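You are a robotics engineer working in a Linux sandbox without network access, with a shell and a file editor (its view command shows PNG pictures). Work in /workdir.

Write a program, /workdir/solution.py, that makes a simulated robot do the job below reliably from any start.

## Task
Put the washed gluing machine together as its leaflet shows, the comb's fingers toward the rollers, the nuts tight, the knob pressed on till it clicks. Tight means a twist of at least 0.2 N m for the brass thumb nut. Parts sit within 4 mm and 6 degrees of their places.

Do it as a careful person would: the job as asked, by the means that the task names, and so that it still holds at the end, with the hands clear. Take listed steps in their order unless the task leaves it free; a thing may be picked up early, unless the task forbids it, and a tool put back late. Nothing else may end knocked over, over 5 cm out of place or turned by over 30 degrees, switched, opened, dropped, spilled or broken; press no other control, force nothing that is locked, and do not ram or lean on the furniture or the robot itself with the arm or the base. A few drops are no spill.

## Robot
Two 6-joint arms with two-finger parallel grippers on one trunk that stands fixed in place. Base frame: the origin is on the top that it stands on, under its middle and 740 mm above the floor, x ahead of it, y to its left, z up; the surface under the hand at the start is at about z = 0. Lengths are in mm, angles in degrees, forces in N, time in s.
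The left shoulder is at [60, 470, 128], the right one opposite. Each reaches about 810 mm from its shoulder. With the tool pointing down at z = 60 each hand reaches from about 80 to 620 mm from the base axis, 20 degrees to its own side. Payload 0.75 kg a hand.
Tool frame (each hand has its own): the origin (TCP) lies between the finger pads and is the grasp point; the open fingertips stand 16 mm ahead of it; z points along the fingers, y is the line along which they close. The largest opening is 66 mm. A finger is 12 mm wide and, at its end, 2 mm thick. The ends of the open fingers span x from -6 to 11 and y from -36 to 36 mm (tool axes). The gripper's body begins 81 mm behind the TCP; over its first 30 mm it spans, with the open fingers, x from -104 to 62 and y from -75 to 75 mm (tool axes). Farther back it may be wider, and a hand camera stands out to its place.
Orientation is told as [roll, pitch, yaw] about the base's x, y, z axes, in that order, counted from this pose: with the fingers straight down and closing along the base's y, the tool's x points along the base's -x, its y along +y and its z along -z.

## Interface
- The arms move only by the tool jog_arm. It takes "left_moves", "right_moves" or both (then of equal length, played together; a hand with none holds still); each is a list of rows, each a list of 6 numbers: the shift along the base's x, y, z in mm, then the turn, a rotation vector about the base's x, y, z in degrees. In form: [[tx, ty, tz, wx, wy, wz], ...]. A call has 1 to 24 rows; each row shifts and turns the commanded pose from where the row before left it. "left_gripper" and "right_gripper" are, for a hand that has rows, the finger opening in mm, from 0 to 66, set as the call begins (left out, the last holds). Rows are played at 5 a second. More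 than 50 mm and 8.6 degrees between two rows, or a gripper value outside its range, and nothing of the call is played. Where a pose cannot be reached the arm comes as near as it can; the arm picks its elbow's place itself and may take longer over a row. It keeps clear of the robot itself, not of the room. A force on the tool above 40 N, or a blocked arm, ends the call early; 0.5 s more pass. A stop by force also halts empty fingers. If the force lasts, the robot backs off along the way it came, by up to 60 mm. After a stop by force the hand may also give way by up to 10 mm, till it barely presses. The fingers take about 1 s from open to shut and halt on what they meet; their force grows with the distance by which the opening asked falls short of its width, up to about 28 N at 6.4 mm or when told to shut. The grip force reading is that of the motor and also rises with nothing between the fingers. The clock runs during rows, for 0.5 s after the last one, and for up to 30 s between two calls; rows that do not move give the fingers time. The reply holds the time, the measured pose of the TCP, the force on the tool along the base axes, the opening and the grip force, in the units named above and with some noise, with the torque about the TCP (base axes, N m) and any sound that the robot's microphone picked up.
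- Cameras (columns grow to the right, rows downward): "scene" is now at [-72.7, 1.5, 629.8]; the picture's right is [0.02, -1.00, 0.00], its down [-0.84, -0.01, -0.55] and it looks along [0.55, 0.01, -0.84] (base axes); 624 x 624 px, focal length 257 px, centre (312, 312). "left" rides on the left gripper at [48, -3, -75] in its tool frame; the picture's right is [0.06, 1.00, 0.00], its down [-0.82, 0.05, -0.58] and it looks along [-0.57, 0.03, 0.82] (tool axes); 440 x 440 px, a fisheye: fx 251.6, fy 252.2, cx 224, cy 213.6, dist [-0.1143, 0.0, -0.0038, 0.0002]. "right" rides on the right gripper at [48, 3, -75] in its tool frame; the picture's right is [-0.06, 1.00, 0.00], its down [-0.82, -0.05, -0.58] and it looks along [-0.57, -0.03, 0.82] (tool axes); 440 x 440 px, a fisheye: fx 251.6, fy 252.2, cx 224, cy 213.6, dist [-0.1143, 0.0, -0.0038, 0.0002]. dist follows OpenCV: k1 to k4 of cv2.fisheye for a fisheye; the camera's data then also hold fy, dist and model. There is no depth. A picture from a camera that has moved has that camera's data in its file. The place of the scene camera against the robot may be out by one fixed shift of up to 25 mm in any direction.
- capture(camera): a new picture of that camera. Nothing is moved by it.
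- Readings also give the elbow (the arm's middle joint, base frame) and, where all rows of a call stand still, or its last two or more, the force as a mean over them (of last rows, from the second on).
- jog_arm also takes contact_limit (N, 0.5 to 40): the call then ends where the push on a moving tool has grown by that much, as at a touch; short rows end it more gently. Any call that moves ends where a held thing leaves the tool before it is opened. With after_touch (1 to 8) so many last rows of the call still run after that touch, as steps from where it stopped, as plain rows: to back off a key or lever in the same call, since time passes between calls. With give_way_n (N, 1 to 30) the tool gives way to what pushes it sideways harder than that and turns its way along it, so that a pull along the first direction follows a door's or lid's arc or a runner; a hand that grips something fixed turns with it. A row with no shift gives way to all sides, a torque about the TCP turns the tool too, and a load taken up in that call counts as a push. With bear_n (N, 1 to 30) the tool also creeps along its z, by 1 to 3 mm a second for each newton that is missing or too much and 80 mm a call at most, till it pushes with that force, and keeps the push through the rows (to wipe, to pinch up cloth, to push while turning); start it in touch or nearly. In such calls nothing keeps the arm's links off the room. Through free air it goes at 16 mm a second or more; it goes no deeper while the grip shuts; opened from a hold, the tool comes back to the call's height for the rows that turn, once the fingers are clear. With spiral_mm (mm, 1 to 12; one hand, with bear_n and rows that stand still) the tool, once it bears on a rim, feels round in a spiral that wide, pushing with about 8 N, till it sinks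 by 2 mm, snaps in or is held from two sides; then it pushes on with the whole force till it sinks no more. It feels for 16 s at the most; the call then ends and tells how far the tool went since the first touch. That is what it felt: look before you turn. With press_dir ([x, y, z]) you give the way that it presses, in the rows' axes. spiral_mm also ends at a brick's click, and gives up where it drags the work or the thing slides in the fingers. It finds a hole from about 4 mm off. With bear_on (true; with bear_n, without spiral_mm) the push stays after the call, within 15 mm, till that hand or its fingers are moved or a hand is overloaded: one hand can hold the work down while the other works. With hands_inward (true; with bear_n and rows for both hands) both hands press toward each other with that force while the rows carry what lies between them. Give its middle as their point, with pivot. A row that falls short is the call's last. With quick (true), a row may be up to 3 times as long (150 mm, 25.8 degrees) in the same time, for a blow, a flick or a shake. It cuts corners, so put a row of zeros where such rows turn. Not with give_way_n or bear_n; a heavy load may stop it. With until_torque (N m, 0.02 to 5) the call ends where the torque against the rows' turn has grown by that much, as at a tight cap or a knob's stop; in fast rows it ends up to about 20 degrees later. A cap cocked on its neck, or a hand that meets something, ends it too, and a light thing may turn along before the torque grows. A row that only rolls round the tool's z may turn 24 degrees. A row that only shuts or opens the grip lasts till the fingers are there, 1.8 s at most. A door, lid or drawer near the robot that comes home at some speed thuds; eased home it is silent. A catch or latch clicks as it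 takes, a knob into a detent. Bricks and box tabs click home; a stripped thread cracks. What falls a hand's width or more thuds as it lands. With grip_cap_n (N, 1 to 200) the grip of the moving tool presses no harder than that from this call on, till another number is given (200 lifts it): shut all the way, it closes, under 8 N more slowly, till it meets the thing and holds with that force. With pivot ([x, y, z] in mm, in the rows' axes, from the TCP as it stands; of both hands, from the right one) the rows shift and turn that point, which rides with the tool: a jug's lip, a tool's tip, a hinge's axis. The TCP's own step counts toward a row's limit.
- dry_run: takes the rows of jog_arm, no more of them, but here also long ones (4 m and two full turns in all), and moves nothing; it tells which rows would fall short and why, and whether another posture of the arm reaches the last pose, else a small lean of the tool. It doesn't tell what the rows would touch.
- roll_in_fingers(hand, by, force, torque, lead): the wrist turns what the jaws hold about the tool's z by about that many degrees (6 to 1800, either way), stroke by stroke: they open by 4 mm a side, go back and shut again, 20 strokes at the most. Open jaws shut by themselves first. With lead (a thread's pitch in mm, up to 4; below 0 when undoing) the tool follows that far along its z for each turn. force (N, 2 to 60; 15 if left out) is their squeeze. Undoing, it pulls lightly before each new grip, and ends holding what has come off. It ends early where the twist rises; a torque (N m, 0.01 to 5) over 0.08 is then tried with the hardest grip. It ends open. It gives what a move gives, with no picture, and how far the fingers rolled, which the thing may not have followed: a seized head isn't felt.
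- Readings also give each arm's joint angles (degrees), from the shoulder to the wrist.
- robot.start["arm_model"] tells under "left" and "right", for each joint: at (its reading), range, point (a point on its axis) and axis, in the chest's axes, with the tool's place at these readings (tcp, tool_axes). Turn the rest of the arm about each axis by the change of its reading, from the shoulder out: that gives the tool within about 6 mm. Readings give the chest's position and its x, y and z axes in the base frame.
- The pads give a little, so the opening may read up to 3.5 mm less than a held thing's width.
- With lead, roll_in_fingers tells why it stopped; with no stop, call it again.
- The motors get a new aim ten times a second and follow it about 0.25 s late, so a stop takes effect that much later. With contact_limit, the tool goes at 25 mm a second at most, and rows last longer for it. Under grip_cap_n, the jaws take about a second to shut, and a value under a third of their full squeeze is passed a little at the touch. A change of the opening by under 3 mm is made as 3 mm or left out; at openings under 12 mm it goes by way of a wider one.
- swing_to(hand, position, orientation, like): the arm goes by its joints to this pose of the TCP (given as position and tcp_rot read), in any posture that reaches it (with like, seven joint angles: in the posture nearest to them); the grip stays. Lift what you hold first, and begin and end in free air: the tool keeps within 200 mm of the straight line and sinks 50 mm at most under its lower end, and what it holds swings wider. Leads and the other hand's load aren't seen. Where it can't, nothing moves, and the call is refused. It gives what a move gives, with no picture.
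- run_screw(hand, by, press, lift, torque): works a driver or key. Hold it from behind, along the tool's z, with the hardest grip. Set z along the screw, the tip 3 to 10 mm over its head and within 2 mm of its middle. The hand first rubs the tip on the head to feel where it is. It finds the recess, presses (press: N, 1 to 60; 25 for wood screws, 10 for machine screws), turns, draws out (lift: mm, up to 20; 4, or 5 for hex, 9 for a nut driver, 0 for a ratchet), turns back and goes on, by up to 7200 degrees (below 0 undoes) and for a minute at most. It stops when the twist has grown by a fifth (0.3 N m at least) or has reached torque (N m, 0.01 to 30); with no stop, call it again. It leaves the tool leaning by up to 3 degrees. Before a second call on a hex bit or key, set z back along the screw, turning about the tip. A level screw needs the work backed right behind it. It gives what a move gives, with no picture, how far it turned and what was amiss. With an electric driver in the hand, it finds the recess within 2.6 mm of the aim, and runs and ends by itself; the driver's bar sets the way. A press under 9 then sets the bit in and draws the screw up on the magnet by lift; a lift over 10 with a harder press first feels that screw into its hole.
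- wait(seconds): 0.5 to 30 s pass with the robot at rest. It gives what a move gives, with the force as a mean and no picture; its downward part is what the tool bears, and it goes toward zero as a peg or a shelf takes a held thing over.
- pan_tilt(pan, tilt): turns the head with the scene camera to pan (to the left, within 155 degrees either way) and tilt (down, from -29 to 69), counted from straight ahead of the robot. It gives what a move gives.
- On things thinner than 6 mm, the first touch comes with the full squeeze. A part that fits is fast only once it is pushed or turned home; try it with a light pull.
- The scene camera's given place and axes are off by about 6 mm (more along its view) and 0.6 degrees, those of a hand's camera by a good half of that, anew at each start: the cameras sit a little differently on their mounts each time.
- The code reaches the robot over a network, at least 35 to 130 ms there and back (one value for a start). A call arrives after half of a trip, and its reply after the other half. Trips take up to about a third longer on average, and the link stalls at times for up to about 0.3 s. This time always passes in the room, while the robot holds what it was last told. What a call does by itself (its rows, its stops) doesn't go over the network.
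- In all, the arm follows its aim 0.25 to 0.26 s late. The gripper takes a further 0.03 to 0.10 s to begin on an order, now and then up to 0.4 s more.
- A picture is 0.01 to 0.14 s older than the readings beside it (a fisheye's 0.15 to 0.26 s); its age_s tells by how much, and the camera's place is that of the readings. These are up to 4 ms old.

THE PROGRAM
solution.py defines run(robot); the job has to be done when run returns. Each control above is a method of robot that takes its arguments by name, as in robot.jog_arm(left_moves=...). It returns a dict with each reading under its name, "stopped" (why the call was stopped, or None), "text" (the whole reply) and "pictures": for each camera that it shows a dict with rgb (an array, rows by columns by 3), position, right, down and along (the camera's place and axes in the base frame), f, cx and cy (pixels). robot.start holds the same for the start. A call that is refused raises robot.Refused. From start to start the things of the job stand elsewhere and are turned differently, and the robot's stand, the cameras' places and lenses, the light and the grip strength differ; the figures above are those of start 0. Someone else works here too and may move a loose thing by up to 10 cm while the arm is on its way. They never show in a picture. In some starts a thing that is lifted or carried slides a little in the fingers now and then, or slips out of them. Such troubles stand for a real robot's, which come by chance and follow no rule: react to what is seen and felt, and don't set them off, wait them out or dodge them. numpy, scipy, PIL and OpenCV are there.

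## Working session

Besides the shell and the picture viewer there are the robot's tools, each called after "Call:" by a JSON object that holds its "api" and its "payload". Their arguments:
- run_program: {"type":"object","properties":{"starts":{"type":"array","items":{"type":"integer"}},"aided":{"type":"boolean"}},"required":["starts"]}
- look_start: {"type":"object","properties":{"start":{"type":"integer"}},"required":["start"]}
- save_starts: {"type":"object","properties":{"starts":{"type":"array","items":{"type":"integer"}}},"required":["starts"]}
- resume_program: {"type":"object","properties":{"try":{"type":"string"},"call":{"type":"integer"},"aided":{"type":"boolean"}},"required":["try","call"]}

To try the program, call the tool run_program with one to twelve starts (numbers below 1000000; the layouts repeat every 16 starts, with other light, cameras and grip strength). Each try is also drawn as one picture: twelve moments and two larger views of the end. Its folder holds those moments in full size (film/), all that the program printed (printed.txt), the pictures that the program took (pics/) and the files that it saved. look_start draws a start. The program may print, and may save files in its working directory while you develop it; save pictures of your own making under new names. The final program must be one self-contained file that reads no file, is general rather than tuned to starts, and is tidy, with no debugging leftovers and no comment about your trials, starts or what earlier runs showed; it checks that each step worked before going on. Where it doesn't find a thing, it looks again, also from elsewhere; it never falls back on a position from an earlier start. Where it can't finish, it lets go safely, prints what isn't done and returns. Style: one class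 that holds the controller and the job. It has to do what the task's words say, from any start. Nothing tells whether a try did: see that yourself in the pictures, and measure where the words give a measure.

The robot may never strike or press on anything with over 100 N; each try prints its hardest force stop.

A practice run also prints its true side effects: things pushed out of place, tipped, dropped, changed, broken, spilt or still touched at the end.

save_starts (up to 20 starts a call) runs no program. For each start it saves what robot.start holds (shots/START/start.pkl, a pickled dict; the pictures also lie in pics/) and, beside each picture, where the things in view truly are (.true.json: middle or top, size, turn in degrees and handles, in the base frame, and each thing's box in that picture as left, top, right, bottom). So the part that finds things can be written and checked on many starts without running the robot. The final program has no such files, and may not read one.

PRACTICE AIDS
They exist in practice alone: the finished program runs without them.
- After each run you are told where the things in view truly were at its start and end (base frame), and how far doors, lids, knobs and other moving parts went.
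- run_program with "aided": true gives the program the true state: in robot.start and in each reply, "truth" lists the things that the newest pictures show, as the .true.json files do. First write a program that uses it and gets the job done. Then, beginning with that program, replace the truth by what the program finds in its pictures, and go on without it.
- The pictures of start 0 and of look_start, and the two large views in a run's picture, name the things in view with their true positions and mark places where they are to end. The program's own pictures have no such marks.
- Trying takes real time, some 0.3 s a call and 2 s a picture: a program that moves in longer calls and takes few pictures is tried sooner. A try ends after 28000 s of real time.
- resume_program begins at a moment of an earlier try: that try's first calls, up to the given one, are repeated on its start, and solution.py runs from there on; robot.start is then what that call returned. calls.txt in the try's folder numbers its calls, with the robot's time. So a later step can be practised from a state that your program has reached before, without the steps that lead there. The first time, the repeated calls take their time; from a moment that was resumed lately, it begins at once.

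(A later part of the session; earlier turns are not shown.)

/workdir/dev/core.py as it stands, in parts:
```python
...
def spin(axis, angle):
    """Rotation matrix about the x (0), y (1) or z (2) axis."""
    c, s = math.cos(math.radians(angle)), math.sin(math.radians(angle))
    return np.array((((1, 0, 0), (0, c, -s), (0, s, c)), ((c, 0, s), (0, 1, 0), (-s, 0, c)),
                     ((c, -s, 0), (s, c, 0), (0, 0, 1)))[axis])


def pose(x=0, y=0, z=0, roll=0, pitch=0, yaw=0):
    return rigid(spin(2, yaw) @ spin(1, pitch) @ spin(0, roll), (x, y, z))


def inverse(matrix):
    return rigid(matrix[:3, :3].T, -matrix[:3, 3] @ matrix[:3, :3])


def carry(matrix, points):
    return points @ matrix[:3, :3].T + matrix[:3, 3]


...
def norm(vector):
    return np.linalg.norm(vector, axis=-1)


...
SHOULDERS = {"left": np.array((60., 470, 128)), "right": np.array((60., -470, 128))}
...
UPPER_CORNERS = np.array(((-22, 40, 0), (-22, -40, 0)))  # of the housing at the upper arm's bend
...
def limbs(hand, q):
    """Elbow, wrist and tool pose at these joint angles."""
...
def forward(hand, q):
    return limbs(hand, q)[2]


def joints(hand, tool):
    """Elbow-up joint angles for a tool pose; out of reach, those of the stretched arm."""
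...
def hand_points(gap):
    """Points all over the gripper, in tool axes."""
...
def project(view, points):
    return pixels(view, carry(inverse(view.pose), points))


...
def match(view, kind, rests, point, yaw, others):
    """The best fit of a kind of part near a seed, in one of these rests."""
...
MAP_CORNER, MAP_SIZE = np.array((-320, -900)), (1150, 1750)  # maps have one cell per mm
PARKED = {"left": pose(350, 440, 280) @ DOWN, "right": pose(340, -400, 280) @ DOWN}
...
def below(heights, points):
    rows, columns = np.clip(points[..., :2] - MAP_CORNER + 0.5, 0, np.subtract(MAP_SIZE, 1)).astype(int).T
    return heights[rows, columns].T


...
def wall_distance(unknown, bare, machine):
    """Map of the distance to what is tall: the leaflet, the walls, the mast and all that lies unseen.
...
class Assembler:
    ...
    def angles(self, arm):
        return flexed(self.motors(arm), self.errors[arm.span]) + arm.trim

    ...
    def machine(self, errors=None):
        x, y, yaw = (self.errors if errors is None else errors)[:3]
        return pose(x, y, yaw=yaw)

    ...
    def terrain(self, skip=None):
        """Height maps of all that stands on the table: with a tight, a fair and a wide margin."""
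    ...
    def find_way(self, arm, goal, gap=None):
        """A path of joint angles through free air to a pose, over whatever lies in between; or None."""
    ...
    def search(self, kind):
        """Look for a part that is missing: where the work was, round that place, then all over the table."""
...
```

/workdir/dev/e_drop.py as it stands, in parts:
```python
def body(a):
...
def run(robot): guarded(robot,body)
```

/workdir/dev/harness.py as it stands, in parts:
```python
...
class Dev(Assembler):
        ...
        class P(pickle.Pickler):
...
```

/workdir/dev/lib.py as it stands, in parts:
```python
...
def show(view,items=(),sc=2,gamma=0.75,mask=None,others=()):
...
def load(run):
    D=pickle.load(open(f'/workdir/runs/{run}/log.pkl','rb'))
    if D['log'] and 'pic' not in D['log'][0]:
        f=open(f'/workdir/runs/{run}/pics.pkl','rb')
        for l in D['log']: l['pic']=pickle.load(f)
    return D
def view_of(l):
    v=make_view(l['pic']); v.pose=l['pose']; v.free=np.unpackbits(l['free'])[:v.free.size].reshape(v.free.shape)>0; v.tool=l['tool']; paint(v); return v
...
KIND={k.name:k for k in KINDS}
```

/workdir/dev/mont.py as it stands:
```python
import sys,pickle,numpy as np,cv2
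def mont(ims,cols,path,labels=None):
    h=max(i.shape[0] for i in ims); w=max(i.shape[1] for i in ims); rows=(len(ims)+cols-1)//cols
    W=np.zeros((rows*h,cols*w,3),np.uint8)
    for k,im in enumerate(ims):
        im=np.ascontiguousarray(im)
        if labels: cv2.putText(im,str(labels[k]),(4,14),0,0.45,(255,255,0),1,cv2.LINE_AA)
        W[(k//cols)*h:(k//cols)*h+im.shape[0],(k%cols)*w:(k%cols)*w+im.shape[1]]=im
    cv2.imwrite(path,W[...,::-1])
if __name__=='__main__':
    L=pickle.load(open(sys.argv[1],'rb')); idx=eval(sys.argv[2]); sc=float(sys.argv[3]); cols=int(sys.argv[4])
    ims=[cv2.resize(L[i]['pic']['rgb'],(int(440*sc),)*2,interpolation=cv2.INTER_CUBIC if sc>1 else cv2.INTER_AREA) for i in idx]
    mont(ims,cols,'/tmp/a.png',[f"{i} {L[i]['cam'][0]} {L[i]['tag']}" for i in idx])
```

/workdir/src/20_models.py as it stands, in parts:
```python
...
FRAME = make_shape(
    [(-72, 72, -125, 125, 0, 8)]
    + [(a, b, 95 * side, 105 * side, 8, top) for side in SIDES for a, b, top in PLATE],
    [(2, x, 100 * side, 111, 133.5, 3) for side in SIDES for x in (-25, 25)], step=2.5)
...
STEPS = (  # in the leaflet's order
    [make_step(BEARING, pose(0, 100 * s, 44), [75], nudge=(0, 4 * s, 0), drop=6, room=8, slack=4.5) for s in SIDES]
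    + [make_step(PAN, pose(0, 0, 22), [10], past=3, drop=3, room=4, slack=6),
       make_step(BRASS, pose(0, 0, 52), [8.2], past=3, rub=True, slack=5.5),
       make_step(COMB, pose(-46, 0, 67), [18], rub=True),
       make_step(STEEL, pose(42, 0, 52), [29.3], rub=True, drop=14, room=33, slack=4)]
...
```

```bash
cd /workdir; cat > dev/r_drop.py <<'EOF'
import sys,re,glob,pickle
import numpy as np
NAME={'nut':'brass thumb nut','cap bar':'black cap bar','bearing':'bronze half bearing','spacer':'white spacer block','comb':'pick-off comb','pan':'glue pan','brass roller':'brass glue roller','rubber roller':'rubber feed roller','steel roller':'steel metering roller'}
def landed(L,i,kind):
    """true state of the part that moved: first sighting after look i that differs from all sightings before"""
    nm=lambda t: t['name']==NAME.get(kind) or kind=='knob' and 'knob' in t['name']
    last={}
    old=[t['centre'] for l in L[:i+1] for t in (l['truth'] or []) if nm(t)]
    for j in range(i+1,min(i+40,len(L))):
        for t in L[j]['truth'] or []:
            if nm(t) and all(np.linalg.norm(np.subtract(t['centre'],o))>0.5 for o in old): return j,t
    return None,None
if __name__=='__main__':
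  for d in sorted(glob.glob(f'/workdir/runs/{sys.argv[1]}*')):
    L=pickle.load(open(d+'/log.pkl','rb'))['log']; print(d.split('/')[-1]); M=L[-1]['machine']; drop=None; plans=0
    for line in open(d+'/notes.txt'):
        i=int(re.search(r'L(-?\d+)\]',line)[1])
        if 'DROPPED' in line:
            kind=re.search(r'DROPPED (.*?) \[',line)[1]; f=[float(x) for x in re.search(r'\[([^\[]*)\]\s*$',line)[1].split()]; j,t=landed(L,i,kind); plans=0
            drop='L%d from (%.0f,%.0f,%.0f)'%(i,*f)+(' -> (%.0f,%.0f,%.0f) tilt %d%s'%(*t['centre'],t['tilt'],' FRAME' if (np.abs(np.subtract(t['centre'][:2],M[:2,3]))<(80,133)).all() else '') if t else ' unseen')
        plans+='PLAN' in line
        if 'RESULT' in line:
            r=line.split('RESULT')[1].strip()
            if 'True tries 2' not in r or len(sys.argv)>2: print('   ',r,'|',drop,'plans',plans,'end L%d'%i)
            drop=None
EOF
python dev/r_drop.py 041 all
```

```text
041_start10
    nut True tries 3 time 178 | L29 from (289,-305,57) -> (215,18,7) tilt 0 plans 5 end L47
    cap bar True tries 2 time 52 | L50 from (343,-467,86) -> (404,-329,6) tilt 0 plans 1 end L56
    bearing True tries 2 time 107 | L59 from (238,-452,192) -> (290,-515,10) tilt 90 plans 2 end L70
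    nut False tries 7 time 610 | L73 from (273,-246,160) -> (279,-205,15) tilt 180 FRAME plans 5 end L167
    spacer True tries 2 time 84 | L169 from (458,-438,68) -> (417,-477,10) tilt 90 plans 2 end L180
    comb False tries 7 time 1526 | L184 from (365,-17,184) -> (381,-20,21) tilt 39 plans 0 end L346
041_start12
    nut True tries 3 time 90 | L29 from (341,-522,14) unseen plans 1 end L35
    cap bar True tries 2 time 47 | L37 from (300,-279,41) unseen plans 1 end L43
    bearing True tries 3 time 102 | L49 from (71,-218,164) unseen plans 1 end L56
    nut True tries 3 time 140 | L59 from (318,-113,129) unseen plans 3 end L72
    spacer True tries 2 time 242 | L75 from (450,-337,75) unseen plans 1 end L108
    comb True tries 2 time 65 | L110 from (289,236,58) unseen plans 1 end L116
    knob True tries 2 time 129 | L120 from (203,-210,57) unseen plans 2 end L133
    nut False tries 7 time 810 | L136 from (215,-398,61) unseen plans 4 end L249
    cap bar True tries 2 time 46 | L251 from (233,-457,44) -> (232,-455,6) tilt 0 plans 1 end L257
    bearing True tries 3 time 251 | L264 from (163,-131,165) -> (319,11,10) tilt 90 plans 4 end L290
    brass roller False tries 7 time 772 | L294 from (205,-52,137) -> (204,-58,41) tilt 90 FRAME plans 0 end L375
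041_start14
    nut True tries 2 time 206 | L28 from (32,-217,94) -> (31,-250,7) tilt 180 plans 4 end L49
    cap bar False tries 1 time 41 | None plans 5 end L49
    bearing False tries 1 time 37 | None plans 6 end L49
    nut False tries 1 time 40 | None plans 7 end L49
    spacer False tries 1 time 38 | None plans 8 end L49
    comb False tries 7 time 159 | L53 from (210,199,171) -> (193,189,26) tilt 103 plans 0 end L64
    knob True tries 2 time 85 | L70 from (199,-201,49) unseen plans 1 end L77
    nut False tries 7 time 752 | L80 from (333,-373,94) -> (345,-410,59) tilt 179 plans 9 end L179
    cap bar True tries 2 time 54 | L181 from (233,-400,51) -> (238,-399,6) tilt 0 plans 1 end L188
    bearing True tries 2 time 257 | L195 from (283,-453,23) -> (269,-466,8) tilt 180 plans 4 end L217
    rubber roller True tries 3 time 95 | L221 from (236,154,192) -> (241,174,28) tilt 100 plans 1 end L228
    nut False tries 7 time 1478 | None plans 12 end L417
041_start15
    nut True tries 2 time 131 | L27 from (314,-261,113) unseen plans 3 end L43
    cap bar True tries 2 time 47 | L46 from (184,-309,84) unseen plans 1 end L52
    bearing True tries 2 time 170 | L55 from (388,-291,104) unseen plans 4 end L72
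    nut True tries 2 time 111 | L75 from (252,-182,195) unseen plans 2 end L88
    spacer True tries 2 time 128 | L91 from (549,-404,141) unseen plans 2 end L102
    comb True tries 2 time 75 | L106 from (347,120,171) unseen plans 1 end L112
    knob True tries 2 time 128 | L115 from (454,-225,80) unseen plans 2 end L129
    nut True tries 2 time 149 | L131 from (255,-543,55) unseen plans 4 end L152
    cap bar True tries 2 time 69 | L155 from (291,60,152) unseen plans 1 end L161
    bearing True tries 2 time 181 | L165 from (238,-335,38) unseen plans 4 end L182
    brass roller False tries 7 time 802 | L185 from (206,79,217) unseen plans 5 end L309
    nut True tries 2 time 71 | L313 from (130,-240,19) unseen plans 1 end L319
    steel roller none | None plans 1 end L319
    pan True tries 2 time 69 | L322 from (300,-48,153) unseen plans 1 end L328
041_start2
    nut True tries 2 time 97 | L28 from (389,-274,45) -> (373,-275,13) tilt 90 plans 2 end L40
    cap bar True tries 2 time 55 | L43 from (328,-308,100) -> (326,-300,6) tilt 0 plans 1 end L49
    bearing True tries 2 time 97 | L51 from (562,-413,46) -> (540,-454,10) tilt 90 plans 2 end L62
    nut True tries 3 time 133 | L65 from (106,-109,71) -> (37,-99,7) tilt 0 plans 3 end L80
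    spacer True tries 2 time 64 | L82 from (178,-296,74) -> (171,-298,21) tilt 0 plans 1 end L88
    comb True tries 2 time 75 | L91 from (348,145,187) -> (341,144,15) tilt 18 plans 1 end L97
    knob True tries 2 time 132 | L102 from (365,-239,64) unseen plans 2 end L115
    nut True tries 2 time 185 | L120 from (330,-150,150) -> (367,-320,63) tilt 179 plans 4 end L143
    cap bar True tries 3 time 203 | L146 from (324,-301,41) -> (322,-306,6) tilt 0 plans 1 end L177
    bearing False tries 7 time 1109 | L180 from (282,-119,150) unseen plans 0 end L338
041_start3
    nut True tries 3 time 83 | L26 from (105,-115,41) unseen plans 2 end L34
    cap bar True tries 2 time 66 | L36 from (369,-319,48) unseen plans 1 end L43
    bearing True tries 6 time 1001 | L46 from (162,-173,84) unseen plans 2 end L190
    nut True tries 2 time 111 | L192 from (301,-195,58) unseen plans 2 end L204
    spacer False tries 7 time 914 | L207 from (200,-255,224) unseen plans 0 end L320
041_start5
    nut True tries 3 time 209 | L32 from (384,-246,130) -> (431,-206,7) tilt 180 plans 7 end L58
    cap bar True tries 2 time 89 | L60 from (444,-157,33) -> (414,-181,9) tilt 90 plans 2 end L71
    bearing False tries 7 time 637 | L74 from (495,-541,122) -> (563,-572,10) tilt 90 plans 0 end L160
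    nut True tries 2 time 149 | L163 from (153,-77,54) -> (135,-52,7) tilt 180 plans 3 end L179
    spacer True tries 2 time 101 | L181 from (266,-456,58) -> (220,-493,16) tilt 90 plans 2 end L192
    comb True tries 2 time 168 | L195 from (386,154,171) -> (390,183,23) tilt 39 plans 3 end L213
    knob True tries 2 time 144 | L220 from (304,-205,52) unseen plans 2 end L235
    nut True tries 2 time 65 | L238 from (366,-249,121) unseen plans 1 end L244
    cap bar True tries 2 time 206 | L246 from (378,-397,55) -> (378,-393,6) tilt 0 plans 1 end L280
    bearing True tries 2 time 224 | L282 from (264,-216,55) -> (273,-256,59) tilt 178 plans 1 end L315
    rubber roller False tries 7 time 706 | L317 from (252,289,80) -> (279,288,28) tilt 90 plans 0 end L430
041_start7
    nut True tries 3 time 82 | L30 from (194,-238,26) unseen plans 1 end L36
    cap bar True tries 2 time 47 | L38 from (257,-546,42) unseen plans 1 end L44
    bearing True tries 2 time 166 | L46 from (614,-387,42) unseen plans 3 end L63
    nut False tries 7 time 562 | L68 from (271,-146,151) unseen plans 5 end L144
    spacer True tries 2 time 55 | L146 from (394,-465,69) unseen plans 1 end L152
    comb False tries 7 time 1255 | L155 from (364,155,174) unseen plans 3 end L301
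```

```bash
cd /workdir/dev && python - <<'EOF'
import pickle
for S in (3,7,12,15,2):
    L=pickle.load(open(f'/workdir/runs/041_start{S}/log.pkl','rb'))['log']
    print(S,[len(l['truth']) if l['truth'] is not None else None for l in L[::12]])
EOF
cat > vp.py <<'EOF'
"""vp.py 'run,i0,i1,x,y,z[,n[,half]]' ... : the closest views of a point, with the fits"""
from lib import *
ims=[];lab=[]
for spec in sys.argv[1:]:
    run,*r=spec.split(','); i0,i1,x,y,z,*more=map(int,r); n,half=(more+[2,70][len(more):])[:2]
    D=load(run); L=D['log']; P=np.array((x,y,z),float); c=[]
    for i in range(i0,min(i1+1,len(L))):
        l=L[i]; d=P-l['pose'][:3,3]; q=carry(inverse(l['pose']),P)
        if q[2]>0.75*norm(q) and q[1]<0.35*q[2]: c.append((norm(d)+(0 if 'found' in l else 40),i))
    for d,i in sorted(sorted(c)[:n],key=lambda p:p[1]):
        l=L[i]; v=view_of(l); u=project(v,P); h=int(half*252/norm(P-l['pose'][:3,3])); sc=max(140/h,1)
        F=[(n_,T,q) for n_,T,q in l.get('found',[]) if norm(T[:2,3]-P[:2])<half]
        im=show(v,[(KIND[n_].shape,T) for n_,T,q in F],sc); im=np.pad(im,((400,400),(400,400),(0,0))); a,b=(u*sc).astype(int)+400; H=int(h*sc)
        ims.append(cv2.resize(im[b-H:b+H,a-H:a+H],(280,280),interpolation=cv2.INTER_AREA)); lab.append(f'{run[9:]}:{i} '+' '.join('%s%.1f'%(n_[:3],q) for n_,T,q in F))
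        for n_,T,q in F: print(run[9:],i,n_,T[:3,3].round(),T[2,:3],'q%.2f'%q)
mont(ims,5,'/tmp/a.png',lab)
EOF
for s in "10 73 167" "10 184 346"; do set -- $s; awk -v a=$2 -v b=$3 '{match($0,/L[0-9]+\]/); n=substr($0,RSTART+1,RLENGTH-2)+0; if(n>=a&&n<=b) print}' ../runs/041_start$1/notes.txt | grep -E "PLAN|SETBACK|refit|DROP" | cut -c1-170 | head -14; done
python vp.py 041_start10,74,167,279,-205,15,5,45 041_start10,185,346,381,-20,21,3,140 041_start12,295,375,204,-58,41,2,150
```

```text
3 [0, 0, 0, 0, 0, 0, 0, 0, 0, 0, 0, 0, 0, 0, 0, 0, 0, 0, 0, 0, 0, 0, 0, 0, 0, 0, 0]
7 [0, 0, 0, 0, 0, 0, 0, 0, 0, 0, 0, 0, 0, 0, 0, 0, 0, 0, 0, 0, 0, 0, 0, 0, 0, 0]
12 [0, 0, 0, 0, 0, 0, 0, 0, 0, 0, 0, 0, 0, 0, 0, 0, 0, 0, 0, 0, 0, 0, 16, 16, 16, 16, 16, 16, 16, 16, 16, 16]
15 [16, 16, 16, 0, 0, 0, 0, 0, 0, 0, 0, 0, 0, 0, 0, 0, 0, 0, 0, 0, 0, 0, 0, 0, 0, 0, 0, 0]
2 [16, 16, 16, 16, 16, 16, 16, 16, 16, 16, 16, 16, 16, 16, 16, 16, 0, 0, 0, 0, 0, 0, 0, 0, 0, 0, 0, 0, 0]
[243 528s L73] DROPPED nut [ 272.54 -245.63  160.31]
[243 528s L73] SETBACK the nut was let fall approach:1682 travel:1351 follow:1236 play:2113
[249 537s L75] PLAN nut right 35.02 False [ 226.39 -164.12   22.66] tool z [-0.57 -0.12 -0.81] x [ 0.81 -0.22 -0.54]
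[252 548s L76] SETBACK no nut is seen within reach fetch:1652 choose:1642
[257 560s L77] PLAN nut right 175.87 False [ 100.89 -195.02    6.43] tool z [ 0.50  0.50 -0.71] x [0.50 0.50 0.70]
[260 573s L78] SETBACK no nut is seen within reach fetch:1652 choose:1642
[325 737s L107] PLAN nut right 36.38 False [ 240.13 -141.18   21.32] tool z [ 0.70  0.01 -0.72] x [-0.72 -0.01 -0.70]
[328 746s L108] refit 0.09 [-0.05  0.81 -1.33  0.00 -0.45 -0.07]
[328 746s L108] SETBACK the nut does not lie where it was seen fetch:1654 take:1582 refit:1524
[391 913s L136] PLAN nut right 35.55 False [ 240.01 -119.04   21.02] tool z [ 0.68  0.01 -0.73] x [-0.73 -0.01 -0.68]
[394 926s L137] refit 0.15 [-2.59  1.37 -1.56 -0.03  0.43 -1.06]
[394 926s L137] SETBACK the nut does not lie where it was seen fetch:1654 take:1582 refit:1524
[398 933s L138] PLAN nut right 17.89 False [ 470.93 -137.50   12.30] tool z [ 0.11 -0.11 -0.99] x [ 0.72 -0.67  0.16]
[401 946s L139] SETBACK no nut is seen within reach fetch:1652 choose:1642
[530 1235s L184] DROPPED comb [364.95 -17.11 184.02]
[530 1235s L184] SETBACK the comb was let fall approach:1682 travel:1351 follow:1236 play:2113
[600 1497s L213] SETBACK no comb is seen within reach fetch:1652 choose:1642
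[660 1734s L238] SETBACK no comb is seen within reach fetch:1652 choose:1642
[726 1984s L265] SETBACK no comb is seen within reach fetch:1652 choose:1642
[792 2236s L292] SETBACK no comb is seen within reach fetch:1652 choose:1642
[859 2489s L319] SETBACK no comb is seen within reach fetch:1652 choose:1642
10 222 pan [410.00 -98.00  13.00] [-0.00 -0.01  1.00] q1.05
12 322 brass roller [204.00 -51.00  39.00] [-0.00  0.01  1.00] q1.60
12 350 brass roller [205.00 -51.00  40.00] [0.00 0.00 1.00] q1.55
12 350 spacer [ 320.00 -121.00   21.00] [-0.00  0.00  1.00] q1.37
12 350 bearing [ 78.00 -80.00   8.00] [ 0.00 -0.00  1.00] q1.66
```

View /tmp/a.png

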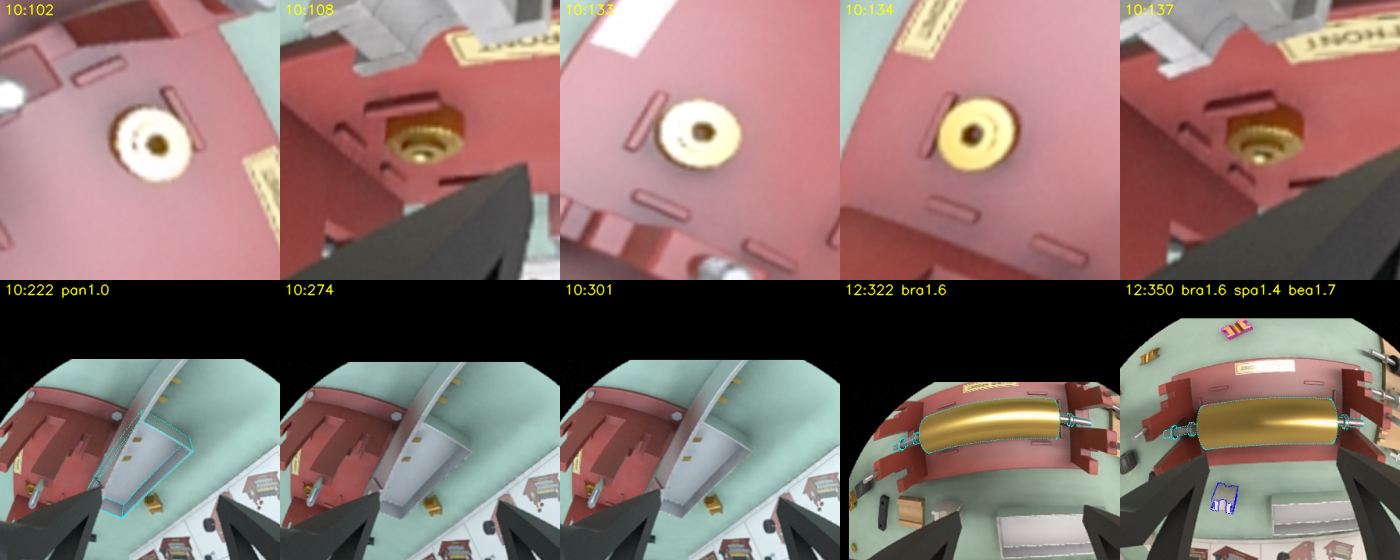

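```bash
cd /workdir/dev && cat > nn.sh <<'EOF'
#!/bin/bash
# nn.sh run from to regex count
awk -v a=$2 -v b=$3 '{match($0,/L[0-9]+\]/); n=substr($0,RSTART+1,RLENGTH-2)+0; if(n>=a&&n<=b) print}' /workdir/runs/$1/notes.txt | grep -E "$4" | sed -E 's/^\[[0-9]+ //; s/ +/ /g; s/ (do|fetch|approach|act|free_hands|search):[0-9]+.*//' | cut -c1-${6:-130} | head -${5:-14}
EOF
chmod +x nn.sh; ./nn.sh 041_start14 28 53 "PLAN|SETBACK|DROP|set |RESULT" 16; echo; ./nn.sh 041_start14 80 179 "PLAN|SETBACK|DROP|set |gap|miss" 30;  echo; ./nn.sh 041_start14 228 417 "PLAN|SETBACK|DROP|set |gap|miss" 24; grep -m1 "no free way" ../runs/041_start14/notes.txt; grep  "no free way" ../runs/041_start14/notes.txt | sed -n 2p
```

```text
240s L28] DROPPED nut [ 32.42 -216.97 93.90]
240s L28] SETBACK the nut was let fall
247s L29] PLAN nut right 175.99 False [ 31.19 -248.33 6.77] tool z [ 0.50 -0.50 -0.71] x [ 0.50 -0.50 0.70]
281s L33] set [ 0.53 -1.29 1.01 -0.34 -0.34 0.01]
285s L34] PLAN nut right 1.56 False [ 152.33 -214.88 14.63] tool z [-0.02 -0.01 -1.00] x [ 0.87 0.49 -0.03]
320s L38] set [-0.22 -0.49 -0.62 0.29 -0.19 0.18]
325s L39] PLAN nut right 37.17 False [ 129.72 -230.89 13.69] tool z [-0.33 0.62 -0.71] x [ 0.34 -0.63 -0.70]
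362s L43] set [ 3.58 1.07 -0.33 0.40 -0.22 -0.68]
366s L44] PLAN nut left 1.89 True [104.65 -67.69 5.90] tool z [-0.02 0.00 -1.00] x [-0.97 0.26 0.02]
415s L48] set [ 4.00 0.65 0.31 -0.01 -0.07 0.22]
420s L49] RESULT nut True tries 2 time 206
420s L49] PLAN cap bar right 0.61 True [ 241.68 -397.72 5.76] tool z [ 0.00 -0.00 -1.00] x [-0.99 -0.14 -0.00]
420s L49] SETBACK no free way for the left arm
427s L49] SETBACK no free way for the left arm look_at:1414 travel:1347 park:1356 travel:1350
432s L49] SETBACK no free way for the left arm look_at:1414 travel:1347 park:1356 travel:1350
436s L49] SETBACK no free way for the left arm look_at:1414 travel:1347 park:1356 travel:1350

871s L80] DROPPED nut [ 332.66 -372.93 94.03]
871s L80] SETBACK the nut was let fall
1038s L105] PLAN nut right 176.01 False [ 349.22 -405.47 6.90] tool z [ 0.35 -0.61 -0.71] x [ 0.35 -0.61 0.71]
1055s L107] miss [-0.32 -0.85 0.06 0.18 0.24 0.05]
1056s L107] gap 24.1 32.7
1072s L109] set [ 1.67 -0.00 0.84 0.27 -0.13 0.01]
1077s L110] PLAN nut right 0.02 False [ 511.98 -422.20 12.12] tool z [ 0.00 0.00 -1.00] x [-0.86 -0.51 -0.00]
1098s L111] PLAN nut right 6.12 False [ 103.09 -109.03 12.79] tool z [ 0.26 0.17 -0.95] x [0.80 0.52 0.31]
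1126s L113] miss [ 2.55 -3.91 0.22 0.77 0.59 -0.71]
1127s L113] gap 24.1 32.8
1137s L115] set [-1.29 0.44 0.25 -0.24 -0.33 0.32]
1142s L116] PLAN nut right 49.84 False [ 128.50 -281.11 12.26] tool z [-0.53 0.51 -0.68] x [-0.70 0.19 0.69]
1163s L118] miss [ 0.07 -0.40 -30.68 0.86 0.11 0.52]
1164s L118] gap 0.0 25.0
1164s L118] SETBACK the fingers did not close on the nut
1171s L119] PLAN nut right 40.06 False [132.90 -73.07 26.26] tool z [-0.71 -0.16 -0.69] x [ 0.71 -0.21 -0.68]
1182s L119] SETBACK the right arm was halted: stopped in row 24 (right hand): the force on the tool passed its limit at 40 N (the 
1196s L120] PLAN nut right 51.12 False [ 127.33 -282.16 12.93] tool z [-0.52 0.52 -0.68] x [-0.70 0.20 0.69]
1207s L121] SETBACK the right arm does not get to where it is sent
1213s L122] PLAN nut right 35.93 False [134.84 -30.81 25.41] tool z [-0.67 0.04 -0.74] x [ 0.74 -0.02 -0.67]
1230s L123] PLAN nut right 51.6 False [ 127.77 -282.45 12.65] tool z [-0.52 0.51 -0.68] x [-0.71 0.19 0.68]
1252s L124] SETBACK the right arm does not get to where it is sent
1413s L151] PLAN nut right 53.02 False [ 127.63 -282.02 12.76] tool z [-0.50 0.53 -0.68] x [-0.70 0.22 0.68]
1423s L152] SETBACK the right arm does not get to where it is sent
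1604s L179] PLAN cap bar right 0.62 True [ 240.13 -397.15 6.48] tool z [ 0.00 -0.02 -1.00] x [-0.99 -0.14 0.00]

2011s L228] PLAN nut right 53.37 False [ 127.83 -281.93 13.82] tool z [-0.51 0.51 -0.69] x [-0.71 0.20 0.67]
2032s L229] SETBACK the right arm does not get to where it is sent
2194s L250] SETBACK the right arm was halted: stopped in row 14 (right hand): the force on the tool passed its limit at 58 N (the 
2205s L252] PLAN nut right 2.92 False [ 105.26 -316.49 12.37] tool z [-0.18 -0.25 -0.95] x [-0.55 -0.78 0.31]
2218s L253] PLAN nut right 53.59 False [ 127.84 -282.27 13.58] tool z [-0.52 0.51 -0.69] x [-0.70 0.20 0.68]
2228s L254] SETBACK the right arm does not get to where it is sent
2411s L280] PLAN nut right 56.34 False [ 127.33 -281.89 12.75] tool z [-0.52 0.51 -0.68] x [-0.70 0.20 0.68]
2423s L281] SETBACK the right arm does not get to where it is sent
2617s L308] PLAN nut right 0.03 False [ 512.10 -421.51 12.29] tool z [-0.00 -0.00 -1.00] x [-0.87 -0.50 0.00]
2634s L309] PLAN nut right 56.18 False [ 127.68 -281.38 12.59] tool z [-0.52 0.51 -0.68] x [-0.71 0.19 0.68]
2646s L310] SETBACK the right arm does not get to where it is sent
2796s L329] SETBACK the right arm was halted: stopped in row 18 (right hand): the arm was blocked (upper arm on something outside)
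3005s L356] PLAN nut right 53.03 False [ 242.87 -345.42 12.27] tool z [-0.73 -0.00 -0.68] x [-0.63 -0.36 0.69]
3014s L357] PLAN nut right 44.17 False [ 107.98 -321.28 25.42] tool z [-0.71 0.23 -0.66] x [ 0.48 -0.53 -0.70]
3025s L358] PLAN nut right 57.8 False [ 127.94 -282.37 13.65] tool z [-0.55 0.49 -0.68] x [-0.71 0.16 0.69]
3045s L360] miss [ -0.06 -0.43 -34.25 -0.89 0.79 0.51]
3047s L360] gap 0.0 25.8
3047s L360] SETBACK the fingers did not close on the nut
3075s L363] SETBACK the right arm was halted: stopped in row 19 (right hand): the arm was blocked (upper arm on something outside)
3260s L389] PLAN nut right 39.94 False [138.77 -42.63 22.20] tool z [-0.70 -0.01 -0.71] x [ 0.71 0.01 -0.70]
3276s L390] PLAN nut right 57.94 False [ 127.40 -281.82 12.66] tool z [-0.51 0.52 -0.68] x [-0.70 0.20 0.68]
3298s L391] SETBACK the right arm does not get to where it is sent
[156 420s L49] SETBACK no free way for the left arm fetch:1654 take:1574 travel:1347 park:1356 travel:1350
[158 427s L49] SETBACK no free way for the left arm look_at:1414 travel:1347 park:1356 travel:1350
```

```bash
cd /workdir/dev && python v.py 041_start2 "[180,181,182]" 0.8 5 "(0,440,0,440)" >/dev/null; cat v.py; python - <<'EOF'
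from lib import *
ims=[];lab=[]
for run,idx in (('2',(181,182)),('3',(47,48,208,209)),('15',(186,187)),('7',(156,157)),('12',(137,138)),('14',(54,55,81))):
    D=load('041_start'+run)
    for i in idx:
        l=D['log'][i]; v=view_of(l)
        ims.append(show(v,[(KIND[n].shape,T) for n,T,q in l.get('found',[])],0.75)[:300,15:315]); lab.append(f'{run}:{i} {l["tag"]}')
mont(ims,5,'/tmp/a.png',lab)
EOF
```

```text
"""v.py run 'idx list' [scale cols crop]: looks with overlays"""
from lib import *
run=sys.argv[1]; D=load(run); idx=eval(sys.argv[2]); sc=float(sys.argv[3]) if len(sys.argv)>3 else 1.5; cols=int(sys.argv[4]) if len(sys.argv)>4 else 3
crop=eval(sys.argv[5]) if len(sys.argv)>5 else (0,330,0,440); plain=len(sys.argv)>6
ims=[]
for i in idx:
    l=D['log'][i]; v=view_of(l); items=[]
    if l['held']: items.append((KIND[l['held'][0]].shape,l['tool']@l.get('grasp',l['held'][1])))
    items+=[(FRAME,l['machine'])]+[(KIND[n].shape,l['machine']@T) for n,T in l.get('fitted',[])]
    items+=[(KIND[n].shape,T) for n,T,q in l.get('found',[])]
    im=show(v,[] if plain else items,sc); r0,r1,c0,c1=[int(c*sc) for c in crop]; ims.append(im[r0:r1,c0:c1])
mont(ims,cols,'/tmp/a.png',[f"{i} {D['log'][i]['tag']}" for i in idx])
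```

View /tmp/a.png

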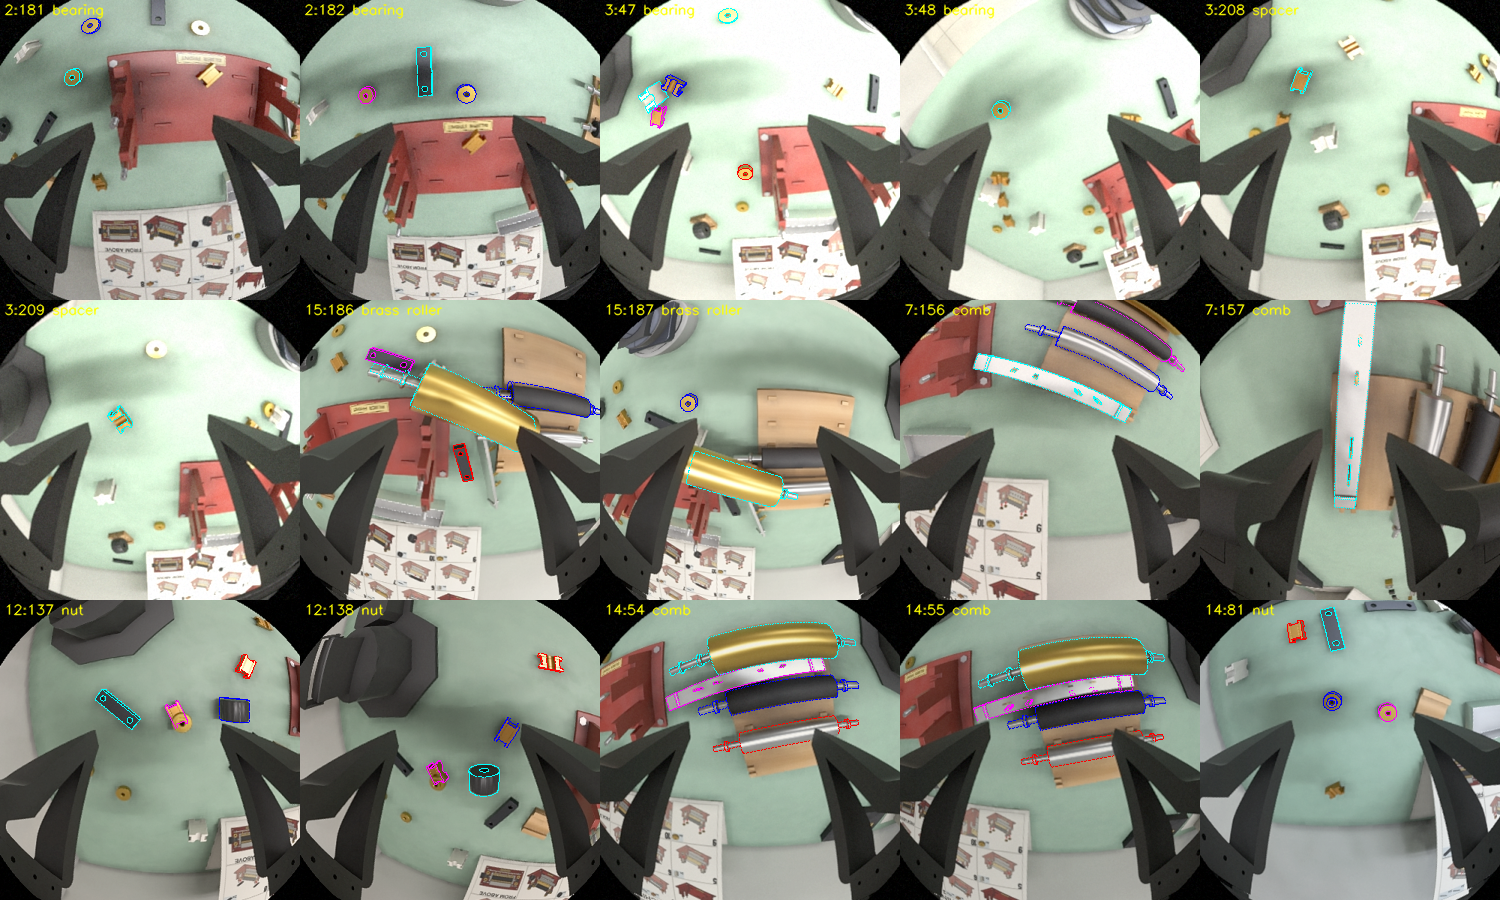

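```bash
cd /workdir/dev && cat > mk.py <<'EOF'
from lib import *
exec(open('/workdir/dev/harness.py').read())
def make(run,i,D=None):
    D=D or load(run); l=D['log'][i]; a=Dev.__new__(Dev); a.note=lambda *x:None
    U=lambda k:np.unpackbits(D[k])[:MAP_SIZE[0]*MAP_SIZE[1]].reshape(MAP_SIZE)>0
    a.seen,a.bare,a.pale,a.clutter=map(U,('seen','bare','pale','clutter')); a.errors=D['errors'].copy(); a.fallen=set(l.get('fallen',())); a.failures=[]
    a.loose=[Record(kind=KIND[n],pose=T,quality=1.4,shown=1,scale=1) for n,T in l['things']]
    a.fitted=STEPS[:len(l['fitted'])]; a.walls=wall_distance(a.pale&~a.bare|~a.seen,a.bare,a.machine())
    arm=Record(hand=l['hand'],held=KIND[l['held'][0]] if l['held'] else None,grasp=l['held'][1] if l['held'] else None)
    a.angles=lambda arm: joints(l['hand'],l['tool']); a.gap=lambda arm: l['gap']
    return a,arm,l,D
def parts_of_room(hand,q,points,heights,walls):
    elbow, wrist, tool = limbs(hand, q)
    corners = carry(pose(*SHOULDERS[hand], yaw=q[0]), 300 * spin(1, q[1] - 11.3)[:, 2] + UPPER_CORNERS); points=carry(tool,points)
    return np.array(((points[:, 2] - below(heights, points)).min(),below(walls,points).min()-10,below(walls,corners).min()-10,below(walls, np.linspace(elbow, wrist, 5)).min() - 32,norm(points[:, :2] - SHOULDERS[hand][:2]).min() - 85))
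EOF
cat > t1.py <<'EOF'
from mk import *
a,arm,l,D=make('041_start14',49); T=a.terrain()
print(l['hand'],l['tool'][:3,3],a.angles(arm),parts_of_room(arm.hand,a.angles(arm),a.body(arm),T.tight,a.walls),a.find_way(arm,PARKED['left']))
for i in (117,118,119,121,124,229,250,251,329,330,359,360,363,364):
    l=D['log'][i]; q=joints(l['hand'],l['tool']); print(i,l['hand'],l['tool'][:3,3].round(),q.round(),parts_of_room(l['hand'],q,hand_points(40),T.tight,a.walls).round())
EOF
python t1.py; ./nn.sh 041_start14 116 121 "." 30 200;  ./nn.sh 041_start14 249 251 "." 30 200; ./nn.sh 041_start14 328 330 "." 30 200
```

```text
left [110.83 -64.04  41.62] [-84.58  54.66  47.59   0.05  79.55  94.94] [ 25.24  11.00 255.10  47.59 376.35] None
117 right [ 164.00 -315.00   54.00] [ 16.00   8.00 136.00  40.00  72.00  15.00] [ 30.00 168.00 113.00 152.00  23.00]
118 right [ 154.00 -306.00   45.00] [ 18.00   8.00 138.00  43.00  68.00  12.00] [ 22.00 175.00 113.00 155.00  21.00]
119 right [ -36.00 -288.00  151.00] [ 87.00  -6.00 120.00  32.00  88.00  49.00] [138.00 144.00  51.00 111.00  48.00]
121 right [ 153.00 -317.00   62.00] [ 15.00   2.00 139.00  40.00  71.00  16.00] [ 38.00 160.00 106.00 144.00  10.00]
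124 right [ 172.00 -322.00   74.00] [ 13.00   3.00 134.00  38.00  76.00  16.00] [ 53.00 160.00 109.00 145.00  25.00]
229 right [ 154.00 -365.00   91.00] [ 10.00  -8.00 135.00  26.00  82.00  22.00] [ 75.00 143.00 102.00 133.00  -4.00]
250 right [  33.00 -276.00  172.00] [ 96.00 -19.00 118.00   2.00  82.00 152.00] [141.00 182.00 -14.00  43.00  11.00]
251 right [ 127.00 -248.00  182.00] [ 72.00  -4.00 105.00   1.00  91.00  72.00] [162.00 152.00  52.00 118.00  83.00]
329 right [ 218.00 -395.00  145.00] [ 28.00 -23.00 126.00  -3.00  77.00  90.00] [118.00 139.00  37.00  84.00  12.00]
330 right [ 125.00 -246.00  177.00] [ 72.00  -3.00 105.00   2.00  91.00  73.00] [158.00 149.00  59.00 126.00  87.00]
359 right [ 167.00 -316.00   57.00] [ 13.00   9.00 135.00  41.00  74.00   9.00] [ 33.00 164.00 116.00 152.00  25.00]
360 right [ 156.00 -308.00   46.00] [ 17.00   9.00 138.00  43.00  69.00  10.00] [ 21.00 170.00 114.00 154.00  20.00]
363 right [ 368.00 -334.00  203.00] [ 27.00  15.00  80.00  -6.00  97.00 -17.00] [186.00 -22.00 127.00  40.00 204.00]
364 right [ 125.00 -250.00  178.00] [ 73.00  -4.00 106.00   1.00  90.00  72.00] [158.00 151.00  52.00 118.00  81.00]
1142s L116] PLAN nut right 49.84 False [ 128.50 -281.11 12.26] tool z [-0.53 0.51 -0.68] x [-0.70 0.19 0.69]
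1154s L117] scan [array([-0.81, -0.88, 0.97, -0.17, -0.31, 0.74])]
1154s L117] refit 0.62 [ 0.19 -0.31 0.55 -0.04 -0.07 0.40]
1157s L117] TEXT [ 4.84 4.80 3.32 6.74 -6.45 -5.99] ["right hand out of reach, approached as far as the arm can: row 1 (row 1: the arm would meet the robot's body; short by 4.0 mm and 0.0 degrees)"]
1158s L117] TEXT [ 7.75 7.34 4.63 11.23 -9.71 -9.78] ["right hand out of reach, approached as far as the arm can: row 1 (row 1: the arm would meet the robot's body; short by 4.0 mm and 1.0 degrees)"]
1159s L117] TEXT [ 10.75 10.04 5.45 15.67 -12.47 -12.55] ["right hand out of reach, approached as far as the arm can: row 1 (row 1: the arm would meet the robot's body; short by 4.0 mm and 0.0 degrees
1160s L117] TEXT [ 13.90 12.87 6.07 20.48 -14.98 -15.66] ["right hand out of reach, approached as far as the arm can: row 1 (row 1: the arm would meet the robot's body; short by 3.0 mm and 0.0 degrees
1161s L117] TEXT [ 17.14 15.88 6.46 25.76 -17.09 -19.17] ["right hand out of reach, approached as far as the arm can: row 1 (row 1: the arm would meet the robot's body; short by 4.0 mm and 0.0 degrees
1161s L117] line_up 4 [ -8.01 7.44 -10.40] [ 0.95 -0.34 0.24]
1161s L118] refit 0.59 [ 0.14 -0.13 0.29 -0.10 -0.17 -0.46]
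1162s L118] TEXT [ 23.98 22.35 6.49 37.54 -19.89 -26.93] ["right hand out of reach, approached as far as the arm can: row 1 (row 1: the arm would meet the robot's body; short by 5.0 mm and 0.0 degrees
1163s L118] TEXT [ 30.94 28.95 5.54 49.51 -20.62 -34.44] ["right hand out of reach, approached as far as the arm can: row 1 (row 1: the arm would meet the robot's body; short by 4.0 mm and 0.0 degrees
1163s L118] miss [ 0.07 -0.40 -30.68 0.86 0.11 0.52]
1164s L118] TEXT [ 30.90 28.98 5.51 49.48 -20.60 -34.46] []
1164s L118] gap 0.0 25.0
1164s L118] SETBACK the fingers did not close on the nut
1166s L118] TEXT [ 30.89 28.97 5.48 49.46 -20.57 -34.44] []
1167s L118] TEXT [ 28.50 24.62 8.78 42.02 -26.05 -28.62] []
1171s L118] TEXT [ 15.15 26.45 -6.64 10.56 -24.32 -4.98] []
1171s L119] PLAN nut right 40.06 False [132.90 -73.07 26.26] tool z [-0.71 -0.16 -0.69] x [ 0.71 -0.21 -0.68]
1182s L119] STOP stopped in row 24 (right hand): the force on the tool passed its limit at 40 N (the readin
1182s L119] SETBACK the right arm was halted: stopped in row 24 (right hand): the force on the tool passed its limit at 40 N (the readings are from after the stop); the commanded pose is now the measu
1196s L120] PLAN nut right 51.12 False [ 127.33 -282.16 12.93] tool z [-0.52 0.52 -0.68] x [-0.70 0.20 0.69]
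1204s L121] scan [array([ 0.82, -1.07, 2.79, -0.61, -1.03, 2.06])]
1204s L121] refit 0.63 [-0.08 0.16 -0.38 -0.02 -0.04 -0.01]
1207s L121] TEXT [ 2.25 7.60 2.96 4.88 -8.30 -8.99] ["right hand out of reach, approached as far as the arm can: row 2 (row 2: the arm would meet the robot's body; short by 6.0 mm and 1.0 degrees)"]
1207s L121] SETBACK the right arm does not get to where it is sent
1208s L121] TEXT [ 2.22 7.54 2.93 4.77 -8.32 -8.88] []
1210s L121] TEXT [ 1.85 5.92 2.44 3.33 -8.00 -6.89] []
1213s L121] TEXT [ 2.26 2.00 3.07 0.35 -6.82 -0.16] []
2188s L249] TEXT [ 19.05 11.02 7.93 -0.84 -21.98 19.53] []
2194s L250] STOP stopped in row 14 (right hand): the force on the tool passed its limit at 58 N (the readin
2194s L250] SETBACK the right arm was halted: stopped in row 14 (right hand): the force on the tool passed its limit at 58 N (the readings are from after the stop); the commanded pose is now the measu
2790s L328] TEXT [30.22 -3.39 15.35 3.82 -9.13 21.56] []
2796s L329] STOP stopped in row 18 (right hand): the arm was blocked (upper arm on something outside); the 
2796s L329] SETBACK the right arm was halted: stopped in row 18 (right hand): the arm was blocked (upper arm on something outside); the commanded pose is now the measured one survey:1473 look_at:1414 
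```

```bash
cd /workdir/dev && cat > t1.py <<'EOF'
from mk import *
a,arm,l,D=make('041_start14',49); T=a.terrain()
import core
calls=[]
orig=core.room
def room(hand,q,p,h,w):
    r=orig(hand,q,p,h,w)
    if h is T.tight: calls.append((r,q))
    return r
core.room=room; a.terrain=lambda:T
a.find_way(arm,PARKED['left'])
start=a.angles(arm); seq=[]
for r,q in calls:
    if np.allclose(q,start) and (not seq or len(seq[-1])>5): seq.append([])
    seq[-1].append((r,q))
for s in seq[::4]:
    r,q=min(s,key=lambda p:p[0]); print(len(s),round(r),q.round(),forward('left',q)[:3,3].round(),parts_of_room('left',q,a.body(arm),T.tight,a.walls).round())
print(a.walls[520-1,::50].round())
EOF
python t1.py; grep -h "out of reach" ../runs/04[01]*/notes.txt | sed -E 's/.*(row [0-9]+: )//; s/[0-9.]+/N/g' | cut -c1-100 | sort | uniq -c; grep -c "out of reach" ../runs/04[01]*/notes.txt | grep -v ":0"
```

```text
77 -12 [-35.00  20.00  69.00   0.00  92.00  31.00] [388.00 242.00 222.00] [193.00 -12.00 269.00  72.00 255.00]
101 -33 [-85.00  47.00  19.00   0.00 116.00  95.00] [106.00 -18.00 261.00] [245.00 -33.00 286.00  51.00 330.00]
121 -35 [-85.00  34.00  50.00   0.00  98.00  95.00] [104.00   8.00 213.00] [197.00 -35.00 341.00  47.00 304.00]
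146 -36 [-85.00  29.00  62.00   0.00  90.00  95.00] [102.00  29.00 186.00] [170.00 -36.00 357.00  49.00 283.00]
131 -35 [-85.00  34.00  68.00   0.00  80.00  95.00] [103.00  15.00 122.00] [106.00 -35.00 344.00  48.00 297.00]
77 -12 [-35.00  20.00  69.00   0.00  92.00  31.00] [388.00 242.00 222.00] [193.00 -12.00 269.00  72.00 255.00]
101 -33 [-85.00  47.00  19.00   0.00 116.00  95.00] [106.00 -18.00 261.00] [245.00 -33.00 286.00  51.00 330.00]
95 -34 [-85.00  32.00  54.00   0.00  96.00  95.00] [103.00  18.00 211.00] [195.00 -34.00 354.00  48.00 294.00]
116 -35 [-85.00  38.00  62.00   0.00  82.00  95.00] [105.00  -6.00 118.00] [102.00 -35.00 324.00  51.00 319.00]
120 -36 [-85.00  33.00  76.00   0.00  74.00  95.00] [102.00  28.00  92.00] [ 75.00 -36.00 349.00  50.00 284.00]
[-258.00 -208.00 -158.00 -108.00  -58.00   -8.00   43.00   93.00  143.00  193.00  243.00  272.00  262.00  252.00  249.00  224.00  195.00  183.00  174.00  183.00  195.00
  224.00  255.00  270.00  287.00  318.00  348.00  320.00  270.00  220.00  170.00  120.00   70.00   20.00  -31.00]
     26 the arm would meet the robot's body; short by N mm and N degrees)"]
../runs/040_start69/notes.txt:1
../runs/041_start12/notes.txt:2
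../runs/041_start14/notes.txt:23
```

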